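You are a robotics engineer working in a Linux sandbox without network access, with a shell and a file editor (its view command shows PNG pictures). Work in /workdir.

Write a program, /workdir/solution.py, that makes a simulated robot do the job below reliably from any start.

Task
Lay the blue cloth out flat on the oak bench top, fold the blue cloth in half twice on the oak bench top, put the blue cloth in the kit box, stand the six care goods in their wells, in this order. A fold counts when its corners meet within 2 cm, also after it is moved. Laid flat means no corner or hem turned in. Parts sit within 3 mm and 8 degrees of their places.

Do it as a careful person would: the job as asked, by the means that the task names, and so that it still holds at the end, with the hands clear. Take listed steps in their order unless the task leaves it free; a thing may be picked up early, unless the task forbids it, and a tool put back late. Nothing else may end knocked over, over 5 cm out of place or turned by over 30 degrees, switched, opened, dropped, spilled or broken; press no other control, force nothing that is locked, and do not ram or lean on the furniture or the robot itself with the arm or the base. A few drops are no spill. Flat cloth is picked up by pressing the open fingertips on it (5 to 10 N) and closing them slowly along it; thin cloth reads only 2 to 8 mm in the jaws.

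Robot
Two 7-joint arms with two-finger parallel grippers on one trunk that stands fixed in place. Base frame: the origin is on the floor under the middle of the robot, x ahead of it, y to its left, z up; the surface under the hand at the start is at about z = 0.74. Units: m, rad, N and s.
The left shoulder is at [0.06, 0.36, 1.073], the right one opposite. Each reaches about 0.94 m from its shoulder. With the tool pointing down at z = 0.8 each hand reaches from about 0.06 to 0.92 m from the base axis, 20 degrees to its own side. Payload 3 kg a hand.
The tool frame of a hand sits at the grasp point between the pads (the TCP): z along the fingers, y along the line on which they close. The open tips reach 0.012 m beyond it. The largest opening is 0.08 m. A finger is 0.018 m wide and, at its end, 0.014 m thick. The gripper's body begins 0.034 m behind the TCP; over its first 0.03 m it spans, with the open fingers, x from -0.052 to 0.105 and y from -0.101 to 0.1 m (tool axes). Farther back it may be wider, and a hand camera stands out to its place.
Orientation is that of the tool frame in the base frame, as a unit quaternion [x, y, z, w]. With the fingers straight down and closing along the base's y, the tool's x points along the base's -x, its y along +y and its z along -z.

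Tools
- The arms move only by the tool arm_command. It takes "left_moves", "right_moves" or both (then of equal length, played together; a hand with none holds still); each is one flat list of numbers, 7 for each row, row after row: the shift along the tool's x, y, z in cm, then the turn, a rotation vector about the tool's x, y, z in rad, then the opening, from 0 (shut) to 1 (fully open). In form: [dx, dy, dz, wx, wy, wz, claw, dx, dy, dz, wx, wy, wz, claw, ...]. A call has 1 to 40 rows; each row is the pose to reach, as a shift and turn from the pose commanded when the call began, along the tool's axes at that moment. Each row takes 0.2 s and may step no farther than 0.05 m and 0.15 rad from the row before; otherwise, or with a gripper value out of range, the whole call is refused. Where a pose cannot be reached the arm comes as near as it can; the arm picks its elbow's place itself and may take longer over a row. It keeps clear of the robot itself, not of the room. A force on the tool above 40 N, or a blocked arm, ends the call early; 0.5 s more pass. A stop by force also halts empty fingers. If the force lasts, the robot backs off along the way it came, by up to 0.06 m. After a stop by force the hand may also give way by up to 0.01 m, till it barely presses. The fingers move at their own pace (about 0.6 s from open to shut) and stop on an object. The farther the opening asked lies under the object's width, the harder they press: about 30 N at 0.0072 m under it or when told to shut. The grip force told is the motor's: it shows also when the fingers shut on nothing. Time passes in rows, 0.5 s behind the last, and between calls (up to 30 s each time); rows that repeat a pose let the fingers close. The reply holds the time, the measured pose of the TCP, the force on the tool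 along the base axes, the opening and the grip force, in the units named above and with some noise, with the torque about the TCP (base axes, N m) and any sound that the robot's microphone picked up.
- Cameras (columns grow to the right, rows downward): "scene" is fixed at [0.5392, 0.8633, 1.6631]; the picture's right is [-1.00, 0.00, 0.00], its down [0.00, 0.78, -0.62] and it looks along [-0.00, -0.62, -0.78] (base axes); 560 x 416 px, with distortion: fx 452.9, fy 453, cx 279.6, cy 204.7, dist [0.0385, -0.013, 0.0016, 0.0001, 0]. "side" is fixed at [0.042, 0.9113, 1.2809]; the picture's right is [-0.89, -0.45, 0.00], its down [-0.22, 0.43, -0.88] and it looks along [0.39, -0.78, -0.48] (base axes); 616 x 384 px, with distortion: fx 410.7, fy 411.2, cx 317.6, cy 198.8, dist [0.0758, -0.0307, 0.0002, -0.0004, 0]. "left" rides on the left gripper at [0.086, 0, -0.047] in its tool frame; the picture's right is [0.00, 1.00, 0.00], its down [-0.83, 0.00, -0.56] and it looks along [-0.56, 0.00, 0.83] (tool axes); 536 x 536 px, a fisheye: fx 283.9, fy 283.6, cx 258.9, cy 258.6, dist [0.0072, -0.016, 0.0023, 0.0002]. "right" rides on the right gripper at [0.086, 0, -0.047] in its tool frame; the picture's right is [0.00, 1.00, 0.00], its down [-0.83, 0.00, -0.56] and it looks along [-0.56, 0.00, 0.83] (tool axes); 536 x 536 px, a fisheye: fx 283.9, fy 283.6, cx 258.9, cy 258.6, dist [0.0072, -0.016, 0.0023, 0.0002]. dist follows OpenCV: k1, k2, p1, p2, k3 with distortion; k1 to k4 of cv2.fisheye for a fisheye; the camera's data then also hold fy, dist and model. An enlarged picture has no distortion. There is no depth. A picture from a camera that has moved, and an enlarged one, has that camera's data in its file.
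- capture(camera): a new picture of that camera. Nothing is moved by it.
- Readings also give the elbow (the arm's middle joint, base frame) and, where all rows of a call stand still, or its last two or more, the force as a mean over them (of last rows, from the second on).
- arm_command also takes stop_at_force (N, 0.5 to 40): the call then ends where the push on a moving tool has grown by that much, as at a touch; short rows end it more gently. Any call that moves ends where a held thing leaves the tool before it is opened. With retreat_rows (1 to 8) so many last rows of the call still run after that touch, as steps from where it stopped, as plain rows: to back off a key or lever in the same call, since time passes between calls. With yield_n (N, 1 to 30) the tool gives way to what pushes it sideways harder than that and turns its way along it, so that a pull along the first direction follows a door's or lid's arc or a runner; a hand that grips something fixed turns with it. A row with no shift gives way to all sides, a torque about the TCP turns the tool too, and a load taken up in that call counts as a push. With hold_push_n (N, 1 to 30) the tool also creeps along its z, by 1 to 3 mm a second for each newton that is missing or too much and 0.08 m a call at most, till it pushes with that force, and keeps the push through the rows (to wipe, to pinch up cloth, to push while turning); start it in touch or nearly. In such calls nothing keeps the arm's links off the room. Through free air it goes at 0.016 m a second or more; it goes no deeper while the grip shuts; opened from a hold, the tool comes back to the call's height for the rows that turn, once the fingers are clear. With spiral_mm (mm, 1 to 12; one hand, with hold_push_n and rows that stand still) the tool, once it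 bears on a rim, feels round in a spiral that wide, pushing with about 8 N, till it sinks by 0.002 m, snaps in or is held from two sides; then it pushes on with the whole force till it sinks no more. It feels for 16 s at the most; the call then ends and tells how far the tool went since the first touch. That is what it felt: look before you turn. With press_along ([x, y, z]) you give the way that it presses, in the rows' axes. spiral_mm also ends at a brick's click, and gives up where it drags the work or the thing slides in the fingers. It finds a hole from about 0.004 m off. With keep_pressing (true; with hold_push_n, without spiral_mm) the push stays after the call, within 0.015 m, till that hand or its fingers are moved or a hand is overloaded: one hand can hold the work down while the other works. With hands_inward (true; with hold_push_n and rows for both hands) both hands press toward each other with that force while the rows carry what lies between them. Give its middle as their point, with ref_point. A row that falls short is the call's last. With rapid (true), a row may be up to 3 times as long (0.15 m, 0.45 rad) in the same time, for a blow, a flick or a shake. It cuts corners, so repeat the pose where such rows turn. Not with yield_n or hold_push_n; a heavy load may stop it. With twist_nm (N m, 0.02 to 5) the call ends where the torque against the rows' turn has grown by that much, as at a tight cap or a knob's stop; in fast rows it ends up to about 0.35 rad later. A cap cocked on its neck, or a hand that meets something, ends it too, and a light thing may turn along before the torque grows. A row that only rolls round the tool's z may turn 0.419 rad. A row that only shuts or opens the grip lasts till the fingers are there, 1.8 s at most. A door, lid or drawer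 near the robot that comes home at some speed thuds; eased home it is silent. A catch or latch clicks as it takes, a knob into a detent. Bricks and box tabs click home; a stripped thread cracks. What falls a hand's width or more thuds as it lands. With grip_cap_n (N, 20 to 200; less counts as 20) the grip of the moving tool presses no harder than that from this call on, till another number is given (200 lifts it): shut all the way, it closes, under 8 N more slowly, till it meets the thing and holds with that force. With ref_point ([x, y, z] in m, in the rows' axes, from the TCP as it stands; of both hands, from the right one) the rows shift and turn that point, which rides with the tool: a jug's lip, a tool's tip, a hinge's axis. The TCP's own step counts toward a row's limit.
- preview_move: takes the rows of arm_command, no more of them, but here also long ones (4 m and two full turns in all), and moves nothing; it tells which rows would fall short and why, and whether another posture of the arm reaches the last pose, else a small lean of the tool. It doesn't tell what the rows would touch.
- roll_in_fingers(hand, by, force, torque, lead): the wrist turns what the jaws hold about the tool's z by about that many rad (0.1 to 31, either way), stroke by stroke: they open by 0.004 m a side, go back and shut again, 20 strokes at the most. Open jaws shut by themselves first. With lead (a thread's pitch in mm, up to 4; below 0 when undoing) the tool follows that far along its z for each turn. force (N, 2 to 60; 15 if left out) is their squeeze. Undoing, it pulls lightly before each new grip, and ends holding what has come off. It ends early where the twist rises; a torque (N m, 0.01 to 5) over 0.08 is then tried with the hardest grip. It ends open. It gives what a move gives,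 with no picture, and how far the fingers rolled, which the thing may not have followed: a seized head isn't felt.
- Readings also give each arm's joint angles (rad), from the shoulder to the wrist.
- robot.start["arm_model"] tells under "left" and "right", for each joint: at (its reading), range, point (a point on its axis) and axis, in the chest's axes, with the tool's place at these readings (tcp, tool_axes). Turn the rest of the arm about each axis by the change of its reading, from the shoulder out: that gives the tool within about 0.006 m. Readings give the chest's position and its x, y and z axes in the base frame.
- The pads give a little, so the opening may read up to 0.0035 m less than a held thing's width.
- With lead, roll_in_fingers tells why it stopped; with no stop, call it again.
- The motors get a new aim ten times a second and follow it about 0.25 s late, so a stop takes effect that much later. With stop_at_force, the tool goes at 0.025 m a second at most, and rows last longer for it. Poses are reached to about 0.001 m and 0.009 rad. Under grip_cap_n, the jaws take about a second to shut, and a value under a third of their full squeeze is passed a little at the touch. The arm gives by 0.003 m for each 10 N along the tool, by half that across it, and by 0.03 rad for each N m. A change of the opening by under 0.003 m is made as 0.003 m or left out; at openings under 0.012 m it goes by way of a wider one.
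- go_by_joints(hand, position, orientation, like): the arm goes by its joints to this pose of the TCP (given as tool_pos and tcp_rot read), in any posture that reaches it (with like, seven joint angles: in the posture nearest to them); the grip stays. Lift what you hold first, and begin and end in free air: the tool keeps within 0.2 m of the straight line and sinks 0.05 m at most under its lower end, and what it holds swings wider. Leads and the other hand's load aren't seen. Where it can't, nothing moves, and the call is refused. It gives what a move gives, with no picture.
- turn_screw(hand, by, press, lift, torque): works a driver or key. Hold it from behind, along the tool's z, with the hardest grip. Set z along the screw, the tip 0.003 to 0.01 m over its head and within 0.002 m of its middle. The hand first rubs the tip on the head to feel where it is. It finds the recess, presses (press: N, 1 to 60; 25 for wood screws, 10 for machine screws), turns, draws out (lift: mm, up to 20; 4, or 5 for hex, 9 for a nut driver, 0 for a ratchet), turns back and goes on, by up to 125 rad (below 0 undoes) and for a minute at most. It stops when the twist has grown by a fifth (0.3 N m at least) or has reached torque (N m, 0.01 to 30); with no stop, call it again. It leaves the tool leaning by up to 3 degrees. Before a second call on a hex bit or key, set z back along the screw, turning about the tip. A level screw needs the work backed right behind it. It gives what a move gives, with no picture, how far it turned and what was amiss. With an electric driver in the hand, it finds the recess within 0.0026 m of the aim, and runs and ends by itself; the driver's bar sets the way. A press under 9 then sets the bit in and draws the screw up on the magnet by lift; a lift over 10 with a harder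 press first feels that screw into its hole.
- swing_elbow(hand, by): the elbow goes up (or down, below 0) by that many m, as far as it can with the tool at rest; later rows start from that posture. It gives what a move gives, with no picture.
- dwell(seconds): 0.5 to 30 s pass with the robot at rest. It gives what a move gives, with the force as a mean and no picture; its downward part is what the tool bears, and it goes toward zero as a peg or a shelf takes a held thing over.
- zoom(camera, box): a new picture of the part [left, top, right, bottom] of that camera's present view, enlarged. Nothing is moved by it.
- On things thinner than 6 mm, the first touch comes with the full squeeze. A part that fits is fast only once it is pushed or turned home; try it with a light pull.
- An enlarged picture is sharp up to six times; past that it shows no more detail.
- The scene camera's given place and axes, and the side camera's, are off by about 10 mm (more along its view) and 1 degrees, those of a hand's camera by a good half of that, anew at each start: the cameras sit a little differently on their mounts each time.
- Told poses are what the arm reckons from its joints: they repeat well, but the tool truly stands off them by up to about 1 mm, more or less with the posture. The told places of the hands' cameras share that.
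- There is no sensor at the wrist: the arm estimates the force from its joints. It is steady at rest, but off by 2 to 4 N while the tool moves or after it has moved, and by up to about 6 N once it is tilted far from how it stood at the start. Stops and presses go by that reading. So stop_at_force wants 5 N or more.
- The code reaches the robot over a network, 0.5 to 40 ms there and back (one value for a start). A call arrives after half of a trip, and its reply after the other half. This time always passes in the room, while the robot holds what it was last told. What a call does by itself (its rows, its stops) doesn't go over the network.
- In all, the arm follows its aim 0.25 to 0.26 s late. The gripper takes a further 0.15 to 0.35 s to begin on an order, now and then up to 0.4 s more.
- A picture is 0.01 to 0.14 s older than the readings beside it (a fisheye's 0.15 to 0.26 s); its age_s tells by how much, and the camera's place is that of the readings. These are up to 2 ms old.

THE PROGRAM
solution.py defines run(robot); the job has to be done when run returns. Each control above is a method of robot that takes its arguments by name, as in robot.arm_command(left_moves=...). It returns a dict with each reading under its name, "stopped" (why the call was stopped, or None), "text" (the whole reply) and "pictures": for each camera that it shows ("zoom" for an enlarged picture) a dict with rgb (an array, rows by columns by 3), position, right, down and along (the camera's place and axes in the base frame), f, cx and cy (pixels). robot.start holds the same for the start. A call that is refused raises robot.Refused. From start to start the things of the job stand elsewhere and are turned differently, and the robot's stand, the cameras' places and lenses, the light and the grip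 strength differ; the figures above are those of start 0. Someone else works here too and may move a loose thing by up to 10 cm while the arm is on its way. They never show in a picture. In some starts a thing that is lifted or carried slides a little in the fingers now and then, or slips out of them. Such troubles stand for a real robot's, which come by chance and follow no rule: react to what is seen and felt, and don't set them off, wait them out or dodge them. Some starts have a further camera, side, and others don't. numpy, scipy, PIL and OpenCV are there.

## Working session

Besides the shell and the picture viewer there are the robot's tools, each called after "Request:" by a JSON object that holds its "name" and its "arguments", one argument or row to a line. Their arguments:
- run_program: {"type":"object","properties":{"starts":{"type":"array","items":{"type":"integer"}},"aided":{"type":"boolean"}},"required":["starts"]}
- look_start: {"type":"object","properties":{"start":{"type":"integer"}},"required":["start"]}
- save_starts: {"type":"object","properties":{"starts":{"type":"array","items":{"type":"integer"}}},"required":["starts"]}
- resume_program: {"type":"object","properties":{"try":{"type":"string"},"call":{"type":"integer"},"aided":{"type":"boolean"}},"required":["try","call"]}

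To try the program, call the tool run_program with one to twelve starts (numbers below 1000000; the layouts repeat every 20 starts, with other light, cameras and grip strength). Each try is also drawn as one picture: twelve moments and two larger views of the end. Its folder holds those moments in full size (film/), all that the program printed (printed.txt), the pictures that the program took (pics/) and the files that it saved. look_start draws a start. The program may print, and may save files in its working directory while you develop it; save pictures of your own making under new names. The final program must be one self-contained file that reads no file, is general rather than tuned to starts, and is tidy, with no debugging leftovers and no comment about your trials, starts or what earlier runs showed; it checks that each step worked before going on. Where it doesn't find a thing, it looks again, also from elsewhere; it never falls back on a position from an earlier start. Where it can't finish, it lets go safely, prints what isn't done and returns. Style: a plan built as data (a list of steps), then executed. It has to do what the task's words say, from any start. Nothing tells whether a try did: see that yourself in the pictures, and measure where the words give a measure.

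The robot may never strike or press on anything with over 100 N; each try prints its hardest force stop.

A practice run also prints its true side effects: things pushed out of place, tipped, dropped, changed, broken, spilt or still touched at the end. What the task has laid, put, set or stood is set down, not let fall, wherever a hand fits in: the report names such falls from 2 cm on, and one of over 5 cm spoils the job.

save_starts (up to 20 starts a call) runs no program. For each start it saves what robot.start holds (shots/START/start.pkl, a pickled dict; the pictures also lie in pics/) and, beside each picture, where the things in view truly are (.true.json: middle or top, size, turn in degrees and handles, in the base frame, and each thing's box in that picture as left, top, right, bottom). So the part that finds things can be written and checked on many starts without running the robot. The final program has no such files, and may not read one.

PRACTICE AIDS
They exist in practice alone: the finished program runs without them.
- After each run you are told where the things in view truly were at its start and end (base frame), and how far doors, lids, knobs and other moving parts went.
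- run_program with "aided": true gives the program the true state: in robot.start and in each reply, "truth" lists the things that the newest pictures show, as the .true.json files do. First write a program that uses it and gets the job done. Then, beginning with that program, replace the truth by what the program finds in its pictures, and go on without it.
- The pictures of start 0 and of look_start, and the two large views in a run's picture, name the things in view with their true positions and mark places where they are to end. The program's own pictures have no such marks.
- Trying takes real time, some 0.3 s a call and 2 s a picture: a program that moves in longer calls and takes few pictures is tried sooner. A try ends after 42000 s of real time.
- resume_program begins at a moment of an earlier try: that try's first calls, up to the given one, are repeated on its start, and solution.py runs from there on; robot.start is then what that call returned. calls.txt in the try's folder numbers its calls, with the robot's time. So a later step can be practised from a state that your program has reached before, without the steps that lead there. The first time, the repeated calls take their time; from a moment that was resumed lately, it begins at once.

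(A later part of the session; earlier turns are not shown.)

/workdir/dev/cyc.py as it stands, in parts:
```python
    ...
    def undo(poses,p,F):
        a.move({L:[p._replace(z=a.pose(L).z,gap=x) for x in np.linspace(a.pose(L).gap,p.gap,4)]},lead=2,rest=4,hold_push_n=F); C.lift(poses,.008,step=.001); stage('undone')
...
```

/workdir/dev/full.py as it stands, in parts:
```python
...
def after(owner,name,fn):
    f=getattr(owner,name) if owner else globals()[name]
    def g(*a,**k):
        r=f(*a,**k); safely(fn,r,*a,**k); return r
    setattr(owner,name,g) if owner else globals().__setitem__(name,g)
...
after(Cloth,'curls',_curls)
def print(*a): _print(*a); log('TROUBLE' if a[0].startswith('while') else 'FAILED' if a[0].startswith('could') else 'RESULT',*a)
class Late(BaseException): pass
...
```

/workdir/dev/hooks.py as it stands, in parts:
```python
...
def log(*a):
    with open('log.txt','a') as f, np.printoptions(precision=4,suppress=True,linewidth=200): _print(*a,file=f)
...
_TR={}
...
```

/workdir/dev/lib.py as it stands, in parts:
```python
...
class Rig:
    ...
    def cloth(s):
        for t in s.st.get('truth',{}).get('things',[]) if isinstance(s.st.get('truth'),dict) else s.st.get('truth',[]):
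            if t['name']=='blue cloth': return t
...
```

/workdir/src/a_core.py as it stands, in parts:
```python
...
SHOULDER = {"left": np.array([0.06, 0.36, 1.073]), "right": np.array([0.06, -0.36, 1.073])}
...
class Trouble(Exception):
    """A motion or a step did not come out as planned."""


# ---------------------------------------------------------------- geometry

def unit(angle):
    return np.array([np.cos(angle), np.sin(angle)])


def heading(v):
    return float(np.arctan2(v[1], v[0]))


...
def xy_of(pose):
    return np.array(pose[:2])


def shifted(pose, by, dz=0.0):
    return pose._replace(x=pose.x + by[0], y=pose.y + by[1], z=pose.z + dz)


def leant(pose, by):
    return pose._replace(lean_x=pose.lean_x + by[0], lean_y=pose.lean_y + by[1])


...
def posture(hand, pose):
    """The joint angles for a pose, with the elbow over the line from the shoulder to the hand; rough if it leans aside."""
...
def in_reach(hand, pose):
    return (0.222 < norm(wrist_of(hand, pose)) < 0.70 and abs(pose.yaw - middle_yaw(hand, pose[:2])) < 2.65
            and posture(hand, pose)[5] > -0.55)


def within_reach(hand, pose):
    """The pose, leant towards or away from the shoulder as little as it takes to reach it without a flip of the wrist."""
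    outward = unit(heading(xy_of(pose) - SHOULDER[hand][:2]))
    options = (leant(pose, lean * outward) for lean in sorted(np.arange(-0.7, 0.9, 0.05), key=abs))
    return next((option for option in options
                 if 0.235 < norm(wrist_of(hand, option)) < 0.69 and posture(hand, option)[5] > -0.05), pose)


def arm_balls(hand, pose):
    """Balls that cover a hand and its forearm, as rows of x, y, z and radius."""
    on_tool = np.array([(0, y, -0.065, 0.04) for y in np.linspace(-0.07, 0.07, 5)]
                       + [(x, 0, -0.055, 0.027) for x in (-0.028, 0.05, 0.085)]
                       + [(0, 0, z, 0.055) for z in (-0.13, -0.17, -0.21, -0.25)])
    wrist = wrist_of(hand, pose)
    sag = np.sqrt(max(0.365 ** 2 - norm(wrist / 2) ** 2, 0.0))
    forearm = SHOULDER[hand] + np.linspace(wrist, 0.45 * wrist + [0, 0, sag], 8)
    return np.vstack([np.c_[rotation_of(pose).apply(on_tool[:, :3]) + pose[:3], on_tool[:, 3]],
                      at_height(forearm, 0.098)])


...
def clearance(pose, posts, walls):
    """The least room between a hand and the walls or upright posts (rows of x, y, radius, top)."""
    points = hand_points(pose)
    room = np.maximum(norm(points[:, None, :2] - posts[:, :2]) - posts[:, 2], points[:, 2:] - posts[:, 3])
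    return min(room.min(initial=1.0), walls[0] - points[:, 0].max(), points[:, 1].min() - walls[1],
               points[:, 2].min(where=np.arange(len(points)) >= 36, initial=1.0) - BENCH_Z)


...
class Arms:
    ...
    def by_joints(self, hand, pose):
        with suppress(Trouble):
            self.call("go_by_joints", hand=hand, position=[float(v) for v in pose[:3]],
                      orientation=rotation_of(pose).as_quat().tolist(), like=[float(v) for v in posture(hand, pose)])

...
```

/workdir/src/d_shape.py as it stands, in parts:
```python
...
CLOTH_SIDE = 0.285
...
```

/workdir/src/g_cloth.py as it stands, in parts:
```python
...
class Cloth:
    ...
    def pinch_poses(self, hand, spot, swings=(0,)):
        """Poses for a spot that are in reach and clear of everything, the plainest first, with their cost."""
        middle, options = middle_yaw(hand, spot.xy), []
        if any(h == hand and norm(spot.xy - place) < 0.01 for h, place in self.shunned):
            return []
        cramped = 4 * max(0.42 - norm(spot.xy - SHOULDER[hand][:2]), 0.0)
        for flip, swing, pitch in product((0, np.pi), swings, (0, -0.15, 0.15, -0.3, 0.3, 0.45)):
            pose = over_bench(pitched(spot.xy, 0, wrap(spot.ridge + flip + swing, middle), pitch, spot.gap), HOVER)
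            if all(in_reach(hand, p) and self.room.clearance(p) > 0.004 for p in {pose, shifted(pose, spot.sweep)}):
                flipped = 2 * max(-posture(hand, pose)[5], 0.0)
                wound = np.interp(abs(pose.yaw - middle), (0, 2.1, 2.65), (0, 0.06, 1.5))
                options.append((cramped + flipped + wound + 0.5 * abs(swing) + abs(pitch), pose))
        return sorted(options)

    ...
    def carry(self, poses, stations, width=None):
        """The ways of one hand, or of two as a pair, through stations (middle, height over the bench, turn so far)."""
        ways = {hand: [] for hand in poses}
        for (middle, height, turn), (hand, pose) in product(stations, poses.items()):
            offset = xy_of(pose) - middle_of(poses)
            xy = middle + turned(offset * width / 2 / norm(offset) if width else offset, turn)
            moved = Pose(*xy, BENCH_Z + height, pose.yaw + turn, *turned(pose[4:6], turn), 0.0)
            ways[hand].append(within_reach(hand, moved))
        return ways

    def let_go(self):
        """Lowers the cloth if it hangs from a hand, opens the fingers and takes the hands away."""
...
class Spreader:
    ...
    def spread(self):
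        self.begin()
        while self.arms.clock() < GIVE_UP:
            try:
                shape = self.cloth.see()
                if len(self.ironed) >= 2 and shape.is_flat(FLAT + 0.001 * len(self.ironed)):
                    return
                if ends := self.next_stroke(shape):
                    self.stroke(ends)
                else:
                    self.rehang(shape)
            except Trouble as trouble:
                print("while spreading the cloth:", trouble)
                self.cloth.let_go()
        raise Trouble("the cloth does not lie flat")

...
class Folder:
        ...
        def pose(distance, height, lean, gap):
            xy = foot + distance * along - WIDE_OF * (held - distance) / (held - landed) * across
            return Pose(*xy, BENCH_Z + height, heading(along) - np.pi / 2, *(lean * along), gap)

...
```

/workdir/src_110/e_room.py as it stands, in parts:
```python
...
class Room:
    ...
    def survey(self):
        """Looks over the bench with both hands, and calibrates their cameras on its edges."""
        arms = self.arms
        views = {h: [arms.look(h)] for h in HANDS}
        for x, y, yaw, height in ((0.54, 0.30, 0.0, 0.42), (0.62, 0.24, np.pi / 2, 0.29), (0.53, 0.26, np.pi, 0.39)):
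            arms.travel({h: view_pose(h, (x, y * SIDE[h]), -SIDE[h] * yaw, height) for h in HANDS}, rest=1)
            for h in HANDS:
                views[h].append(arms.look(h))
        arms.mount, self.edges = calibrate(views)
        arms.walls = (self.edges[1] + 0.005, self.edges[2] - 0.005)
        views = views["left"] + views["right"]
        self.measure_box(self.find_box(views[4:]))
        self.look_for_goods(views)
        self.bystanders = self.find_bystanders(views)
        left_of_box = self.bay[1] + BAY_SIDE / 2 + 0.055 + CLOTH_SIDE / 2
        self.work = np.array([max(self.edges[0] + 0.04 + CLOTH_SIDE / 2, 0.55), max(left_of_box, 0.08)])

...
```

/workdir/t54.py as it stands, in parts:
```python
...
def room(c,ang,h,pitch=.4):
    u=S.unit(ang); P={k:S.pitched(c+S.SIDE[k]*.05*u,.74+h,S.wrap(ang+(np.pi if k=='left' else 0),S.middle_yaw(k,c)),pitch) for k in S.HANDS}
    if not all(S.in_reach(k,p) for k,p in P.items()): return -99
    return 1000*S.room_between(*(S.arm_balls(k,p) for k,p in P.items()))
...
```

```bash
cd /workdir; python3 - <<'EOF'
p='/workdir/src/a_core.py'; s=open(p).read()
s=s.replace('''def arm_balls(hand, pose):''','''def wrist_strain(hand, pose):
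    """How nearly the hand is in line with the forearm, where the arm moves jerkily."""
    return max(0.25 - posture(hand, pose)[5], 0.0)


def eased(hand, pose):
    """The pose, leant a little about the line on which the fingers close if that relieves the wrist."""
    outward = unit(heading(xy_of(pose) - SHOULDER[hand][:2]))
    return leant(pose, -min(wrist_strain(hand, pose), 0.2) * (outward @ unit(pose.yaw)) * unit(pose.yaw))


def arm_balls(hand, pose):''')
open(p,'w').write(s)
p='/workdir/src/g_cloth.py'; s=open(p).read()
s=s.replace('''            if all(in_reach(hand, p) and self.room.clearance(p) > 0.004 for p in {pose, shifted(pose, spot.sweep)}):
                flipped = 2 * max(-posture(hand, pose)[5], 0.0)
''','''            ends = {pose, shifted(pose, spot.sweep)}
            if all(in_reach(hand, p) and self.room.clearance(p) > 0.004 for p in ends):
                strain = 2.5 * max(wrist_strain(hand, p) for p in ends)
''')
s=s.replace("cramped + flipped + wound","cramped + strain + wound")
s=s.replace("ways[hand].append(within_reach(hand, moved))","ways[hand].append(within_reach(hand, eased(hand, moved)))")
s=s.replace('''            except Trouble as trouble:
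                print("while spreading the cloth:", trouble)
                self.cloth.let_go()
''','''            except MISHAPS as trouble:
                print("while spreading the cloth:", trouble)
                self.cloth.let_go()
''')
open(p,'w').write(s)
p='/workdir/src/a_core.py'; s=open(p).read()
s=s.replace('''    """A motion or a step did not come out as planned."""
''','''    """A motion or a step did not come out as planned."""


MISHAPS = (Trouble, ValueError, LookupError, ArithmeticError, np.linalg.LinAlgError, cv2.error)    # or a picture made no sense
''')
open(p,'w').write(s)
p='/workdir/src/h_plan.py'; s=open(p).read()
s=s.replace("except Trouble as trouble:","except MISHAPS as trouble:").replace("with suppress(Trouble):\n                step.undo()","with suppress(*MISHAPS):\n                step.undo()")
open(p,'w').write(s)
p='/workdir/src/e_room.py'; s=open(p).read()
s=s.replace('''        self.work = np.array([max(self.edges[0] + 0.04 + CLOTH_SIDE / 2, 0.55), max(left_of_box, 0.08)])''','''        well_out = np.clip(self.bystanders[:, 0].min(initial=1.0) - 0.25, 0.55, 0.58)
        self.work = np.array([max(self.edges[0] + 0.04 + CLOTH_SIDE / 2, well_out), max(left_of_box, 0.08)])''')
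open(p,'w').write(s)
p='/workdir/dev/full.py'; s=open(p).read()
s=s.replace("def print(*a)","after(Folder,'hem_from',lambda r,*a:log('HEM',round(r*1000),np.int32((np.array(_TR['blue cloth']['own_corners'])[:,1]-a[1][1])*1000)))\ndef print(*a)")
open(p,'w').write(s)
EOF
cat mock.py | head -60; ./build.sh res full
```

```text
from off import *
from scipy.spatial.transform import Rotation as Rot
S.log=lambda *a:None; S.report=lambda *a:None; S.hang=lambda *a:None; S.V={'pair':1,'force':9}
class Robot:
    class Refused(Exception): pass
    def __init__(s):
        s.start={'clock':0}; s.bad=[]; s.rows=0; s.near={}
        for h in S.HANDS:
            p=S.parked(h); s.start.update({h+'_tool_pos':list(p[:3]),h+'_tcp_rot':[0,1,0,0],h+'_opening':.08,h+'_force':[0,0,0],h+'_joint angles':[0]*7})
        s.st=dict(s.start)
    def go_by_joints(s,hand,position,orientation,like):
        s.st.update({hand+'_tool_pos':position,hand+'_tcp_rot':orientation}); s.joints=getattr(s,'joints',0)+1; return dict(s.st,stopped=None)
    def arm_command(s,**k):
        H=[h for h in S.HANDS if h+'_moves' in k]; R={h:Rot.from_quat(s.st[h+'_tcp_rot']) for h in H}; p={h:np.array(s.st[h+'_tool_pos']) for h in H}
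        r={h:np.array(k[h+'_moves']).reshape(-1,7) for h in H}
        for h in H:
            z=np.r_[np.zeros((1,7)),r[h]]; Q=Rot.from_rotvec(z[:,3:6]); assert len(r[h])<=40 and S.norm(np.diff(z[:,:3],axis=0)).max()<=5 and (Q[:-1].inv()*Q[1:]).magnitude().max()<=.15
        for i in range(1 if 'stop_at_force' in k else len(r[H[0]])):
            for h in H:
                q=r[h][i]
                s.st.update({h+'_tool_pos':list(p[h]+R[h].apply(q[:3]/100)),h+'_tcp_rot':(R[h]*Rot.from_rotvec(q[3:6])).as_quat().tolist(),h+'_opening':max(q[6]*.08,.002)})
                s.arms.readings.update(s.st); P=s.arms.pose(h); w=S.norm(S.wrist_of(h,P))
                if not S.in_reach(h,P): s.bad.append((s.tag,h,np.round(P[:4],2).tolist(),round(w,3)))
            s.near[s.tag]=min(s.near.get(s.tag,1),S.room_between(*[S.arm_balls(h,s.arms.pose(h)) for h in S.HANDS]))
        return dict(s.st,stopped=None)
def rect(c,a,b,ang=0,cut=0):
    P=[(-a/2,-b/2),(a/2,-b/2)]+([(a/2,b/2-cut),(a/2-cut,b/2)] if cut else [(a/2,b/2)])+[(-a/2,b/2)]
    return S.Shape(S.turned(np.array(P),ang)+c)
def world(sid):
    T=true(sid); R=Robot(); a=S.Arms(R); R.arms=a; room=S.Room(a); b=np.array(T['oak bench top'].get('top',T['oak bench top'].get('centre'))[:2])
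    room.edges=np.array([b[0]-.35,b[0]+.35,b[1]-.6,b[1]+.6]); a.walls=(room.edges[1]+.005,room.edges[2]-.005); a.look=lambda h:None
    room.bay=np.array([room.edges[0]+.263,room.edges[2]+.42]); room.wells={g:room.bay+[0,-.145] for g in S.GOODS}
    room.work=np.array([max(room.edges[0]+.04+.1425,.55),max(room.bay[1]+.091+.055+.1425,.08)])
    room.goods={g:np.array(T[g.name]['centre'][:2]) for g in S.GOODS if g.name in T}
    room.moved=[g for g,xy in room.goods.items() if room.in_cloths_way(xy)]
    for g in room.moved: del room.goods[g]
    room.look_at_box=lambda:None
    return R,a,room
if __name__=='__main__':
  for sid in range(20):
    try: R,a,room=world(sid)
    except KeyError as e: print(sid,'no',e); continue
    C=S.Cloth(a,room); Sp=S.Spreader(C); F=S.Folder(C); w=room.work; nxt=[None]; C.outline_in=lambda v:nxt[0]
    mid=np.array([max(w[0],.6),w[1]+.02]); W=rect(w,.28,.28); PK=np.array([room.bay[0],max(room.bay[1]+.171,0)+.06])
    ops=[('see',C.see,W),('sm1',lambda:(Sp.stroke(Sp.next_stroke(rect(w,.275,.275))),C.see()),W),('sm2',lambda:(Sp.stroke(Sp.next_stroke(rect(w,.275,.275))),C.see()),W),*[(f'br{k}',lambda k=k:(Sp.stroke(Sp.next_stroke(rect(w,.28,.28,k*1.57,.04))),C.see()),W) for k in range(4)],('flip',lambda:(Sp.rehang(rect(w,.28,.28,0,.02)),C.see()),W),('lay',lambda:(Sp.rehang(rect(w,.22,.28,3.1,.04)),C.see()),W),
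         ('lay2',lambda:(Sp.rehang(rect(w,.22,.28,3.1,.04)),C.see()),W),('towbox',lambda:(Sp.tow(rect(room.bay,.14,.14),0),C.see()),W),('towmid',lambda:(Sp.tow(rect(w,.14,.14),0),C.see()),W),
         ('f1',lambda:(setattr(C,'shape',rect(w,.283,.283,.05)),F.fold_first()),rect(w,.144,.286,-.05)),('f2',lambda:(setattr(F,'check_halves',lambda:None),F.fold_second()),rect(PK,.146,.146,.05)),('stow',F.stow,rect(room.bay,.146,.146))]
    out=[]
    for tag,f,n in ops:
        R.tag=tag; nxt[0]=n
        try: f()
        except S.Trouble as e: out.append((tag,str(e)))
    worst={}
    for t,h,p,wd in R.bad: worst[t,h]=(p,wd)
    print(sid,room.bay,w,len(room.moved),out,worst,{k:round(v,3) for k,v in R.near.items() if v<.028})
attr? room min
attr? goods get
unused start_id
unused thing
unused rebuild
```

```bash
cd /workdir; rm -rf src_117; cp -r src src_117b; for i in $(seq 12); do echo "limit=50,loop=1"; done > queue.txt
```

```text
(no output)
```

Request:
{"name": "run_program", "arguments": {
  "starts": [181,182,183,184,185,186,187,188,189,190,193,195],
  "aided": true
}}

```text
start 181: the program ran to its end; ended at 1264 s after 591 calls; force stops 0; side effects: none; picture: runs/120_start181/film.png
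truly, at the start (base frame, m): blue cloth middle [0.677, 0.166, 0.76], its own corners [[0.602, 0.236, 0.744], [0.647, 0.173, 0.743], [0.642, 0.098, 0.772], [0.762, 0.228, 0.741]], 25% lying open; oak bench top top [0.74, -0.14, 0.74], turned -90.0 degrees; kit box top [0.65, -0.318, 0.744], turned -90.0 degrees; teal wash bottle middle [0.498, -0.26, 0.775], turned -16.0 degrees; yellow wax stick middle [0.443, -0.365, 0.768], turned 30.0 degrees; pink polish jar middle [0.594, -0.109, 0.761], turned 7.0 degrees; red dusting brush middle [0.512, -0.447, 0.768], turned 33.0 degrees; green silk reel middle [0.418, -0.279, 0.763], turned 161.0 degrees; purple pearl vial middle [0.568, -0.182, 0.765], turned 167.0 degrees; navy kit box middle [0.65, -0.37, 0.753], turned -90.0 degrees
truly, at the end (base frame, m): blue cloth middle [0.574, 0.085, 0.742], its own corners [[0.71, 0.232, 0.743], [0.721, -0.05, 0.744], [0.438, -0.065, 0.745], [0.433, 0.212, 0.757]], 98% lying open; oak bench top top [0.74, -0.14, 0.74], turned -90.0 degrees; kit box top [0.65, -0.318, 0.744], turned -90.0 degrees; teal wash bottle middle [0.498, -0.26, 0.775], turned -16.0 degrees; yellow wax stick middle [0.443, -0.365, 0.768], turned 30.0 degrees; pink polish jar middle [0.501, -0.553, 0.761], turned -42.0 degrees; red dusting brush middle [0.512, -0.447, 0.768], turned 33.0 degrees; green silk reel middle [0.418, -0.279, 0.763], turned 161.0 degrees; purple pearl vial middle [0.619, -0.593, 0.765], turned 67.0 degrees; navy kit box middle [0.65, -0.37, 0.753], turned -90.0 degrees
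while spreading the cloth: the cloth is not in the fingers
could not put the cloth in the kit box: the cloth has not stayed folded

start 182: the program ran to its end; ended at 1211 s after 548 calls; force stops 1, the hardest at 40 N; side effects: none; picture: runs/120_start182/film.png
truly, at the start (base frame, m): blue cloth middle [0.53, 0.279, 0.759], its own corners [[0.459, 0.334, 0.76], [0.521, 0.277, 0.74], [0.5, 0.222, 0.742], [0.576, 0.364, 0.741]], 26% lying open; oak bench top top [0.59, -0.09, 0.74], turned -90.0 degrees; kit box top [0.5, -0.268, 0.744], turned -90.0 degrees; teal wash bottle middle [0.283, -0.321, 0.775], turned 44.0 degrees; yellow wax stick middle [0.377, -0.058, 0.768], turned -34.0 degrees; pink polish jar middle [0.299, -0.205, 0.761], turned 108.0 degrees; red dusting brush middle [0.355, -0.404, 0.768], turned 11.0 degrees; green silk reel middle [0.36, -0.578, 0.763], turned 87.0 degrees; purple pearl vial middle [0.33, -0.513, 0.765], turned -81.0 degrees; navy kit box middle [0.5, -0.32, 0.753], turned -90.0 degrees; purple seed bead jar middle [0.875, 0.23, 0.782], turned -81.0 degrees; green seed bead jar middle [0.885, 0.32, 0.782], turned -90.0 degrees; orange seed bead jar middle [0.87, 0.41, 0.782], turned -99.0 degrees
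truly, at the end (base frame, m): blue cloth middle [0.519, 0.088, 0.745], its own corners [[0.458, 0.276, 0.752], [0.545, 0.03, 0.755], [0.505, -0.07, 0.741], [0.672, 0.138, 0.746]], 59% lying open; oak bench top top [0.59, -0.09, 0.74], turned -90.0 degrees; kit box top [0.5, -0.268, 0.744], turned -90.0 degrees; teal wash bottle middle [0.283, -0.321, 0.775], turned 44.0 degrees; yellow wax stick middle [0.502, -0.54, 0.768], turned -100.0 degrees; pink polish jar middle [0.299, -0.205, 0.761], turned 108.0 degrees; red dusting brush middle [0.355, -0.404, 0.768], turned 11.0 degrees; green silk reel middle [0.36, -0.578, 0.763], turned 87.0 degrees; purple pearl vial middle [0.33, -0.513, 0.765], turned -81.0 degrees; navy kit box middle [0.5, -0.32, 0.753], turned -90.0 degrees; orange seed bead jar middle [0.87, 0.41, 0.782], turned -99.0 degrees; green seed bead jar middle [0.885, 0.32, 0.782], turned -90.0 degrees; purple seed bead jar middle [0.875, 0.23, 0.782], turned -81.0 degrees
while spreading the cloth: the cloth is not in the fingers
could not put the cloth in the kit box: the cloth has not stayed folded
could not put the cloth in the kit box: the cloth has not stayed folded
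while spreading the cloth: the cloth is not in the fingers

start 183: the program ran to its end; ended at 1344 s after 606 calls; force stops 1, the hardest at 53 N; side effects: none; picture: runs/120_start183/film.png
truly, at the start (base frame, m): blue cloth middle [0.566, 0.358, 0.76], its own corners [[0.463, 0.354, 0.749], [0.539, 0.319, 0.743], [0.6, 0.264, 0.757], [0.611, 0.438, 0.741]], 25% lying open; oak bench top top [0.69, 0.01, 0.74], turned -90.0 degrees; kit box top [0.6, -0.168, 0.744], turned -90.0 degrees; teal wash bottle middle [0.383, -0.354, 0.775], turned 135.0 degrees; yellow wax stick middle [0.533, -0.441, 0.768], turned 7.0 degrees; pink polish jar middle [0.516, 0.053, 0.761], turned -88.0 degrees; red dusting brush middle [0.371, -0.238, 0.768], turned -4.0 degrees; green silk reel middle [0.455, -0.262, 0.763], turned 111.0 degrees; purple pearl vial middle [0.405, -0.305, 0.765], turned -14.0 degrees; navy kit box middle [0.6, -0.22, 0.753], turned -90.0 degrees
truly, at the end (base frame, m): blue cloth middle [0.601, -0.176, 0.752], its own corners [[0.677, -0.116, 0.749], [0.677, -0.115, 0.747], [0.672, -0.128, 0.762], [0.677, -0.122, 0.751]], 23% lying open; oak bench top top [0.69, 0.01, 0.74], turned -90.0 degrees; kit box top [0.6, -0.169, 0.744], turned -90.0 degrees; teal wash bottle middle [0.383, -0.354, 0.775], turned 135.0 degrees; yellow wax stick middle [0.533, -0.441, 0.768], turned 7.0 degrees; pink polish jar middle [0.652, -0.441, 0.761], turned -138.0 degrees; red dusting brush middle [0.371, -0.238, 0.768], turned -4.0 degrees; green silk reel middle [0.455, -0.262, 0.763], turned 111.0 degrees; purple pearl vial middle [0.405, -0.305, 0.765], turned -14.0 degrees; navy kit box middle [0.6, -0.221, 0.753],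 turned -90.0 degrees

start 184: the program ran to its end; ended at 1273 s after 599 calls; force stops 2, the hardest at 40 N; side effects: none; picture: runs/120_start184/film.png
truly, at the start (base frame, m): blue cloth middle [0.604, 0.157, 0.759], its own corners [[0.535, 0.229, 0.755], [0.58, 0.163, 0.741], [0.575, 0.091, 0.745], [0.69, 0.21, 0.741]], 29% lying open; oak bench top top [0.74, -0.09, 0.74], turned -90.0 degrees; kit box top [0.65, -0.268, 0.744], turned -90.0 degrees; teal wash bottle middle [0.471, -0.191, 0.775], turned -63.0 degrees; yellow wax stick middle [0.48, -0.312, 0.768], turned 83.0 degrees; pink polish jar middle [0.446, -0.111, 0.761], turned -118.0 degrees; red dusting brush middle [0.457, -0.486, 0.768], turned 1.0 degrees; green silk reel middle [0.466, -0.379, 0.763], turned -96.0 degrees; purple pearl vial middle [0.526, -0.042, 0.765], turned 79.0 degrees; navy kit box middle [0.65, -0.32, 0.753], turned -90.0 degrees
truly, at the end (base frame, m): blue cloth middle [0.633, 0.073, 0.744], its own corners [[0.733, 0.219, 0.742], [0.692, -0.032, 0.759], [0.568, -0.106, 0.748], [0.472, 0.154, 0.741]], 75% lying open; oak bench top top [0.74, -0.09, 0.74], turned -90.0 degrees; kit box top [0.65, -0.268, 0.744], turned -90.0 degrees; teal wash bottle middle [0.471, -0.191, 0.775], turned -63.0 degrees; yellow wax stick middle [0.48, -0.312, 0.768], turned 83.0 degrees; pink polish jar middle [0.588, -0.538, 0.761], turned 155.0 degrees; red dusting brush middle [0.457, -0.486, 0.768], turned 1.0 degrees; green silk reel middle [0.466, -0.379, 0.763], turned -96.0 degrees; purple pearl vial middle [0.708, -0.541, 0.765], turned 31.0 degrees; navy kit box middle [0.65, -0.32, 0.753], turned -90.0 degrees
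while spreading the cloth: stopped on the way: stopped in row 2 (right hand): the arm was blocked (hand on the other arm); the commanded pose is now the measured one
while spreading the cloth: the cloth is not in the fingers

start 185: the program ran to its end; ended at 1053 s after 459 calls; force stops 2, the hardest at 40 N; side effects: none; picture: runs/120_start185/film.png
truly, at the start (base frame, m): blue cloth middle [0.547, 0.423, 0.757], its own corners [[0.471, 0.487, 0.746], [0.535, 0.417, 0.74], [0.527, 0.293, 0.741], [0.634, 0.504, 0.741]], 32% lying open; oak bench top top [0.64, 0.06, 0.74], turned -90.0 degrees; kit box top [0.55, -0.118, 0.744], turned -90.0 degrees; teal wash bottle middle [0.33, -0.33, 0.775], turned 81.0 degrees; yellow wax stick middle [0.417, -0.362, 0.768], turned 157.0 degrees; pink polish jar middle [0.388, -0.159, 0.761], turned -132.0 degrees; red dusting brush middle [0.49, -0.428, 0.768], turned 26.0 degrees; green silk reel middle [0.33, -0.229, 0.763], turned 24.0 degrees; purple pearl vial middle [0.412, 0.035, 0.765], turned -66.0 degrees; navy kit box middle [0.55, -0.17, 0.753], turned -90.0 degrees
truly, at the end (base frame, m): blue cloth middle [0.571, 0.171, 0.743], its own corners [[0.705, 0.316, 0.741], [0.712, 0.042, 0.741], [0.437, 0.024, 0.745], [0.432, 0.306, 0.741]], 94% lying open; oak bench top top [0.64, 0.06, 0.74], turned -90.0 degrees; kit box top [0.55, -0.118, 0.744], turned -90.0 degrees; teal wash bottle middle [0.33, -0.33, 0.775], turned 81.0 degrees; yellow wax stick middle [0.417, -0.362, 0.768], turned 157.0 degrees; pink polish jar middle [0.388, -0.159, 0.761], turned -132.0 degrees; red dusting brush middle [0.49, -0.428, 0.768], turned 26.0 degrees; green silk reel middle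 [0.33, -0.229, 0.763], turned 24.0 degrees; purple pearl vial middle [0.601, -0.389, 0.765], turned -116.0 degrees; navy kit box middle [0.55, -0.17, 0.753], turned -90.0 degrees; purple seed bead jar middle [0.925, 0.38, 0.782], turned -81.0 degrees
while spreading the cloth: stopped on the way: stopped in row 1 (left hand): the arm was blocked (arm near the other arm); the commanded pose is now the measured one
while spreading the cloth: the cloth is not in the fingers
while spreading the cloth: the left hand fell short
while spreading the cloth: stopped on the way: stopped in row 2 (right hand): the arm was blocked (forearm on the other arm); the commanded pose is now the measured one

start 186: the program ran to its end; ended at 1194 s after 529 calls; force stops 0; side effects: none; picture: runs/120_start186/film.png
truly, at the start (base frame, m): blue cloth middle [0.457, 0.238, 0.761], its own corners [[0.374, 0.268, 0.753], [0.447, 0.235, 0.741], [0.422, 0.182, 0.741], [0.501, 0.336, 0.741]], 24% lying open; oak bench top top [0.59, -0.09, 0.74], turned -90.0 degrees; kit box top [0.5, -0.268, 0.744], turned -90.0 degrees; teal wash bottle middle [0.408, -0.503, 0.775], turned -80.0 degrees; yellow wax stick middle [0.364, -0.231, 0.768], turned 68.0 degrees; pink polish jar middle [0.374, -0.119, 0.761], turned 7.0 degrees; red dusting brush middle [0.303, -0.413, 0.768], turned -24.0 degrees; green silk reel middle [0.36, -0.288, 0.763], turned 93.0 degrees; purple pearl vial middle [0.29, -0.494, 0.765], turned -11.0 degrees; navy kit box middle [0.5, -0.32, 0.753], turned -90.0 degrees; purple seed bead jar middle [0.875, 0.23, 0.782], turned -81.0 degrees; green seed bead jar middle [0.885, 0.32, 0.782], turned -90.0 degrees; orange seed bead jar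 middle [0.87, 0.41, 0.782], turned -99.0 degrees
truly, at the end (base frame, m): blue cloth middle [0.55, 0.068, 0.742], its own corners [[0.429, 0.222, 0.746], [0.7, 0.198, 0.746], [0.672, -0.06, 0.758], [0.416, -0.044, 0.741]], 92% lying open; oak bench top top [0.59, -0.09, 0.74], turned -90.0 degrees; kit box top [0.5, -0.268, 0.744], turned -90.0 degrees; teal wash bottle middle [0.408, -0.503, 0.775], turned -80.0 degrees; yellow wax stick middle [0.364, -0.231, 0.768], turned 68.0 degrees; pink polish jar middle [0.518, -0.539, 0.761], turned -29.0 degrees; red dusting brush middle [0.303, -0.413, 0.768], turned -24.0 degrees; green silk reel middle [0.36, -0.288, 0.763], turned 93.0 degrees; purple pearl vial middle [0.29, -0.494, 0.765], turned -11.0 degrees; navy kit box middle [0.5, -0.32, 0.753], turned -90.0 degrees; orange seed bead jar middle [0.87, 0.41, 0.782], turned -99.0 degrees; green seed bead jar middle [0.885, 0.32, 0.782], turned -90.0 degrees; purple seed bead jar middle [0.875, 0.23, 0.782], turned -81.0 degrees

start 187: the program ran to its end; ended at 1236 s after 572 calls; force stops 1, the hardest at 40 N; side effects: none; picture: runs/120_start187/film.png
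truly, at the start (base frame, m): blue cloth middle [0.534, 0.315, 0.757], its own corners [[0.43, 0.328, 0.745], [0.517, 0.304, 0.741], [0.589, 0.198, 0.742], [0.58, 0.395, 0.741]], 30% lying open; oak bench top top [0.59, -0.09, 0.74], turned -90.0 degrees; kit box top [0.5, -0.268, 0.744], turned -90.0 degrees; teal wash bottle middle [0.292, -0.108, 0.775], turned 39.0 degrees; yellow wax stick middle [0.282, -0.403, 0.768], turned 43.0 degrees; pink polish jar middle [0.32, -0.32, 0.761], turned 63.0 degrees; red dusting brush middle [0.402, -0.496, 0.768], turned 13.0 degrees; green silk reel middle [0.301, -0.252, 0.763], turned 32.0 degrees; purple pearl vial middle [0.361, -0.07, 0.765], turned -60.0 degrees; navy kit box middle [0.5, -0.32, 0.753], turned -90.0 degrees; purple seed bead jar middle [0.875, 0.23, 0.782], turned -81.0 degrees; green seed bead jar middle [0.885, 0.32, 0.782], turned -90.0 degrees; orange seed bead jar middle [0.87, 0.41, 0.782], turned -99.0 degrees
truly, at the end (base frame, m): blue cloth middle [0.562, 0.061, 0.743], its own corners [[0.681, -0.093, 0.75], [0.415, -0.046, 0.741], [0.437, 0.212, 0.741], [0.715, 0.183, 0.749]], 91% lying open; oak bench top top [0.59, -0.09, 0.74], turned -90.0 degrees; kit box top [0.5, -0.268, 0.744], turned -90.0 degrees; teal wash bottle middle [0.67, -0.42, 0.775], turned -12.0 degrees; yellow wax stick middle [0.282, -0.403, 0.768], turned 43.0 degrees; pink polish jar middle [0.32, -0.32, 0.761], turned 63.0 degrees; red dusting brush middle [0.402, -0.496, 0.768], turned 13.0 degrees; green silk reel middle [0.301, -0.252, 0.763], turned 32.0 degrees; purple pearl vial middle [0.508, -0.539, 0.765], turned -150.0 degrees; navy kit box middle [0.5, -0.32, 0.753], turned -90.0 degrees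; orange seed bead jar middle [0.87, 0.41, 0.782], turned -99.0 degrees; green seed bead jar middle [0.885, 0.32, 0.782], turned -90.0 degrees; purple seed bead jar middle [0.875, 0.23, 0.782], turned -81.0 degrees
while spreading the cloth: the cloth is not in the fingers
while spreading the cloth: the left hand fell short

start 188: the program ran to its end; ended at 1264 s after 572 calls; force stops 2, the hardest at 40 N; side effects: none; picture: runs/120_start188/film.png
truly, at the start (base frame, m): blue cloth middle [0.451, 0.435, 0.758], its own corners [[0.351, 0.44, 0.751], [0.434, 0.422, 0.741], [0.473, 0.364, 0.755], [0.446, 0.542, 0.741]], 29% lying open; oak bench top top [0.54, 0.06, 0.74], turned -90.0 degrees; kit box top [0.45, -0.118, 0.744], turned -90.0 degrees; teal wash bottle middle [0.269, 0.069, 0.775], turned 47.0 degrees; yellow wax stick middle [0.306, -0.005, 0.768], turned -146.0 degrees; pink polish jar middle [0.29, -0.191, 0.761], turned 88.0 degrees; red dusting brush middle [0.396, -0.369, 0.768], turned 3.0 degrees; green silk reel middle [0.315, -0.313, 0.763], turned 177.0 degrees; purple pearl vial middle [0.255, -0.276, 0.765], turned 146.0 degrees; navy kit box middle [0.45, -0.17, 0.753], turned -90.0 degrees; purple seed bead jar middle [0.825, 0.38, 0.782], turned -81.0 degrees
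truly, at the end (base frame, m): blue cloth middle [0.595, 0.17, 0.744], its own corners [[0.626, 0.281, 0.75], [0.483, 0.311, 0.747], [0.457, 0.038, 0.745], [0.695, 0.042, 0.763]], 76% lying open; oak bench top top [0.54, 0.06, 0.74], turned -90.0 degrees; kit box top [0.45, -0.118, 0.744], turned -90.0 degrees; teal wash bottle middle [0.617, -0.271, 0.775], turned -9.0 degrees; yellow wax stick middle [0.509, -0.39, 0.768], turned 109.0 degrees; pink polish jar middle [0.29, -0.191, 0.761], turned 88.0 degrees; red dusting brush middle [0.396, -0.369, 0.768], turned 3.0 degrees; green silk reel middle [0.315, -0.313, 0.763], turned 177.0 degrees; purple pearl vial middle [0.255, -0.276, 0.765], turned 146.0 degrees; navy kit box middle [0.45, -0.17, 0.753], turned -90.0 degrees; purple seed bead jar middle [0.825, 0.38, 0.782], turned -81.0 degrees; green seed bead jar middle [0.835, 0.47, 0.782], turned -90.0 degrees; orange seed bead jar middle [0.82, 0.56, 0.782], turned -99.0 degrees
could not put the cloth in the kit box: the cloth has not stayed folded
while spreading the cloth: stopped on the way: stopped in row 2 (left hand): the arm was blocked; the commanded pose is now the measured one
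while spreading the cloth: the hands cannot both reach the cloth
while spreading the cloth: the hands cannot both reach the cloth

start 189: the program ran to its end; ended at 1265 s after 570 calls; force stops 0; side effects: none; picture: runs/120_start189/film.png
truly, at the start (base frame, m): blue cloth middle [0.584, 0.232, 0.756], its own corners [[0.508, 0.314, 0.753], [0.561, 0.233, 0.741], [0.592, 0.089, 0.741], [0.651, 0.296, 0.741]], 31% lying open; oak bench top top [0.64, -0.09, 0.74], turned -90.0 degrees; kit box top [0.55, -0.268, 0.744], turned -90.0 degrees; teal wash bottle middle [0.352, -0.225, 0.775], turned 7.0 degrees; yellow wax stick middle [0.411, -0.225, 0.768], turned 156.0 degrees; pink polish jar middle [0.434, -0.123, 0.761], turned 100.0 degrees; red dusting brush middle [0.387, -0.48, 0.768], turned -18.0 degrees; green silk reel middle [0.317, -0.292, 0.763], turned 80.0 degrees; purple pearl vial middle [0.385, -0.341, 0.765], turned 173.0 degrees; navy kit box middle [0.55, -0.32, 0.753], turned -90.0 degrees; purple seed bead jar middle [0.925, 0.23, 0.782], turned -81.0 degrees; green seed bead jar middle [0.935, 0.32, 0.782], turned -90.0 degrees
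truly, at the end (base frame, m): blue cloth middle [0.651, 0.079, 0.751], its own corners [[0.743, -0.041, 0.741], [0.737, -0.017, 0.748], [0.583, 0.205, 0.743], [0.72, 0.219, 0.741]], 44% lying open; oak bench top top [0.64, -0.09, 0.74], turned -90.0 degrees; kit box top [0.55, -0.268, 0.744], turned -90.0 degrees; teal wash bottle middle [0.352, -0.225, 0.775], turned 7.0 degrees; yellow wax stick middle [0.411, -0.225, 0.768], turned 156.0 degrees; pink polish jar middle [0.488, -0.541, 0.761], turned 56.0 degrees; red dusting brush middle [0.387, -0.48, 0.768], turned -18.0 degrees; green silk reel middle [0.317, -0.292, 0.763], turned 80.0 degrees; purple pearl vial middle [0.385, -0.341, 0.765], turned 173.0 degrees; navy kit box middle [0.55, -0.32, 0.753], turned -90.0 degrees; orange seed bead jar middle [0.92, 0.41, 0.782], turned -99.0 degrees; green seed bead jar middle [0.935, 0.32, 0.782], turned -90.0 degrees
while spreading the cloth: the cloth is not in the fingers
while spreading the cloth: stopped on the way: stopped in row 2 (left hand): the arm was blocked (forearm on the other arm); the commanded pose is now the measured one

start 190: the program ran to its end; ended at 1371 s after 671 calls; force stops 2, the hardest at 42 N; side effects: none; picture: runs/120_start190/film.png
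truly, at the start (base frame, m): blue cloth middle [0.641, 0.133, 0.757], its own corners [[0.541, 0.146, 0.747], [0.625, 0.119, 0.741], [0.672, 0.08, 0.757], [0.672, 0.227, 0.741]], 29% lying open; oak bench top top [0.74, -0.14, 0.74], turned -90.0 degrees; kit box top [0.65, -0.318, 0.744], turned -90.0 degrees; teal wash bottle middle [0.438, -0.357, 0.775], turned -147.0 degrees; yellow wax stick middle [0.558, -0.622, 0.768], turned -147.0 degrees; pink polish jar middle [0.459, -0.272, 0.761], turned 156.0 degrees; red dusting brush middle [0.603, -0.543, 0.768], turned -23.0 degrees; green silk reel middle [0.499, -0.128, 0.763], turned 114.0 degrees; purple pearl vial middle [0.517, -0.513, 0.765], turned -130.0 degrees; navy kit box middle [0.65, -0.37, 0.753], turned -90.0 degrees
truly, at the end (base frame, m): blue cloth middle [0.582, 0.061, 0.747], its own corners [[0.445, 0.137, 0.748], [0.529, 0.103, 0.741], [0.72, 0.013, 0.741], [0.727, 0.089, 0.741]], 43% lying open; oak bench top top [0.74, -0.14, 0.74], turned -90.0 degrees; kit box top [0.65, -0.318, 0.744], turned -90.0 degrees; teal wash bottle middle [0.438, -0.357, 0.775], turned -147.0 degrees; yellow wax stick middle [0.558, -0.622, 0.768], turned -147.0 degrees; pink polish jar middle [0.459, -0.272, 0.761], turned 156.0 degrees; red dusting brush middle [0.603, -0.543, 0.768], turned -23.0 degrees; green silk reel middle [0.701, -0.588, 0.763], turned 66.0 degrees; purple pearl vial middle [0.517, -0.513, 0.765], turned -130.0 degrees; navy kit box middle [0.65, -0.37, 0.753], turned -90.0 degrees
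while spreading the cloth: the cloth is not to be seen
while spreading the cloth: the cloth is not to be seen
while spreading the cloth: the cloth is not to be seen
while spreading the cloth: the cloth is not to be seen
while spreading the cloth: the cloth is not to be seen
while spreading the cloth: the cloth is not to be seen
while spreading the cloth: the cloth is not in the fingers
while spreading the cloth: the cloth is not in the fingers
while spreading the cloth: the cloth is not in the fingers

start 193: the program ran to its end; ended at 1224 s after 551 calls; force stops 0; side effects: none; picture: runs/120_start193/film.png
truly, at the start (base frame, m): blue cloth middle [0.685, 0.319, 0.758], its own corners [[0.607, 0.379, 0.76], [0.66, 0.32, 0.741], [0.645, 0.234, 0.742], [0.757, 0.397, 0.742]], 29% lying open; oak bench top top [0.79, -0.04, 0.74], turned -90.0 degrees; kit box top [0.7, -0.218, 0.744], turned -90.0 degrees; teal wash bottle middle [0.535, -0.465, 0.775], turned 65.0 degrees; yellow wax stick middle [0.46, -0.355, 0.768], turned 57.0 degrees; pink polish jar middle [0.53, -0.217, 0.761], turned 150.0 degrees; red dusting brush middle [0.492, -0.404, 0.768], turned -17.0 degrees; green silk reel middle [0.546, -0.378, 0.763], turned -158.0 degrees; purple pearl vial middle [0.55, -0.116, 0.765], turned -31.0 degrees; navy kit box middle [0.7, -0.27, 0.753], turned -90.0 degrees
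truly, at the end (base frame, m): blue cloth middle [0.704, -0.221, 0.75], its own corners [[0.779, -0.154, 0.745], [0.763, -0.153, 0.751], [0.769, -0.15, 0.751], [0.772, -0.157, 0.75]], 24% lying open; oak bench top top [0.79, -0.04, 0.74], turned -90.0 degrees; kit box top [0.7, -0.218, 0.744], turned -90.0 degrees; teal wash bottle middle [0.535, -0.465, 0.775], turned 65.0 degrees; yellow wax stick middle [0.46, -0.355, 0.768], turned 57.0 degrees; pink polish jar middle [0.53, -0.217, 0.761], turned 150.0 degrees; red dusting brush middle [0.492, -0.404, 0.768], turned -17.0 degrees; green silk reel middle [0.546, -0.378, 0.763], turned -158.0 degrees; purple pearl vial middle [0.649, -0.491, 0.765], turned -48.0 degrees; navy kit box middle [0.7, -0.27, 0.753], turned -90.0 degrees
while spreading the cloth: the hands cannot both reach the cloth
while spreading the cloth: the left hand fell short

start 195: the program ran to its end; ended at 1336 s after 615 calls; force stops 1, the hardest at 51 N; side effects: none; picture: runs/120_start195/film.png
truly, at the start (base frame, m): blue cloth middle [0.677, 0.316, 0.76], its own corners [[0.601, 0.383, 0.754], [0.661, 0.314, 0.742], [0.638, 0.249, 0.754], [0.753, 0.364, 0.741]], 25% lying open; oak bench top top [0.79, -0.04, 0.74], turned -90.0 degrees; kit box top [0.7, -0.218, 0.744], turned -90.0 degrees; teal wash bottle middle [0.629, -0.538, 0.775], turned 134.0 degrees; yellow wax stick middle [0.567, -0.274, 0.768], turned 173.0 degrees; pink polish jar middle [0.503, -0.189, 0.761], turned -16.0 degrees; red dusting brush middle [0.473, -0.366, 0.768], turned 14.0 degrees; green silk reel middle [0.614, -0.08, 0.763], turned 30.0 degrees; purple pearl vial middle [0.569, -0.452, 0.765], turned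 172.0 degrees; navy kit box middle [0.7, -0.27, 0.753], turned -90.0 degrees
truly, at the end (base frame, m): blue cloth middle [0.654, -0.277, 0.784], its own corners [[0.608, -0.266, 0.765], [0.632, -0.284, 0.744], [0.671, -0.26, 0.745], [0.654, -0.278, 0.745]], 14% lying open; oak bench top top [0.79, -0.04, 0.74], turned -90.0 degrees; kit box top [0.7, -0.218, 0.744], turned -90.0 degrees; teal wash bottle middle [0.629, -0.538, 0.775], turned 134.0 degrees; yellow wax stick middle [0.567, -0.274, 0.768], turned 173.0 degrees; pink polish jar middle [0.503, -0.189, 0.761], turned -16.0 degrees; red dusting brush middle [0.473, -0.366, 0.768], turned 14.0 degrees; green silk reel middle [0.741, -0.49, 0.763], turned -30.0 degrees; purple pearl vial middle [0.569, -0.452, 0.765], turned 172.0 degrees; navy kit box middle [0.7, -0.27, 0.753], turned -90.0 degrees
could not put the cloth in the kit box: the cloth is not inside the box
could not put the cloth in the kit box: the cloth is not inside the box
```

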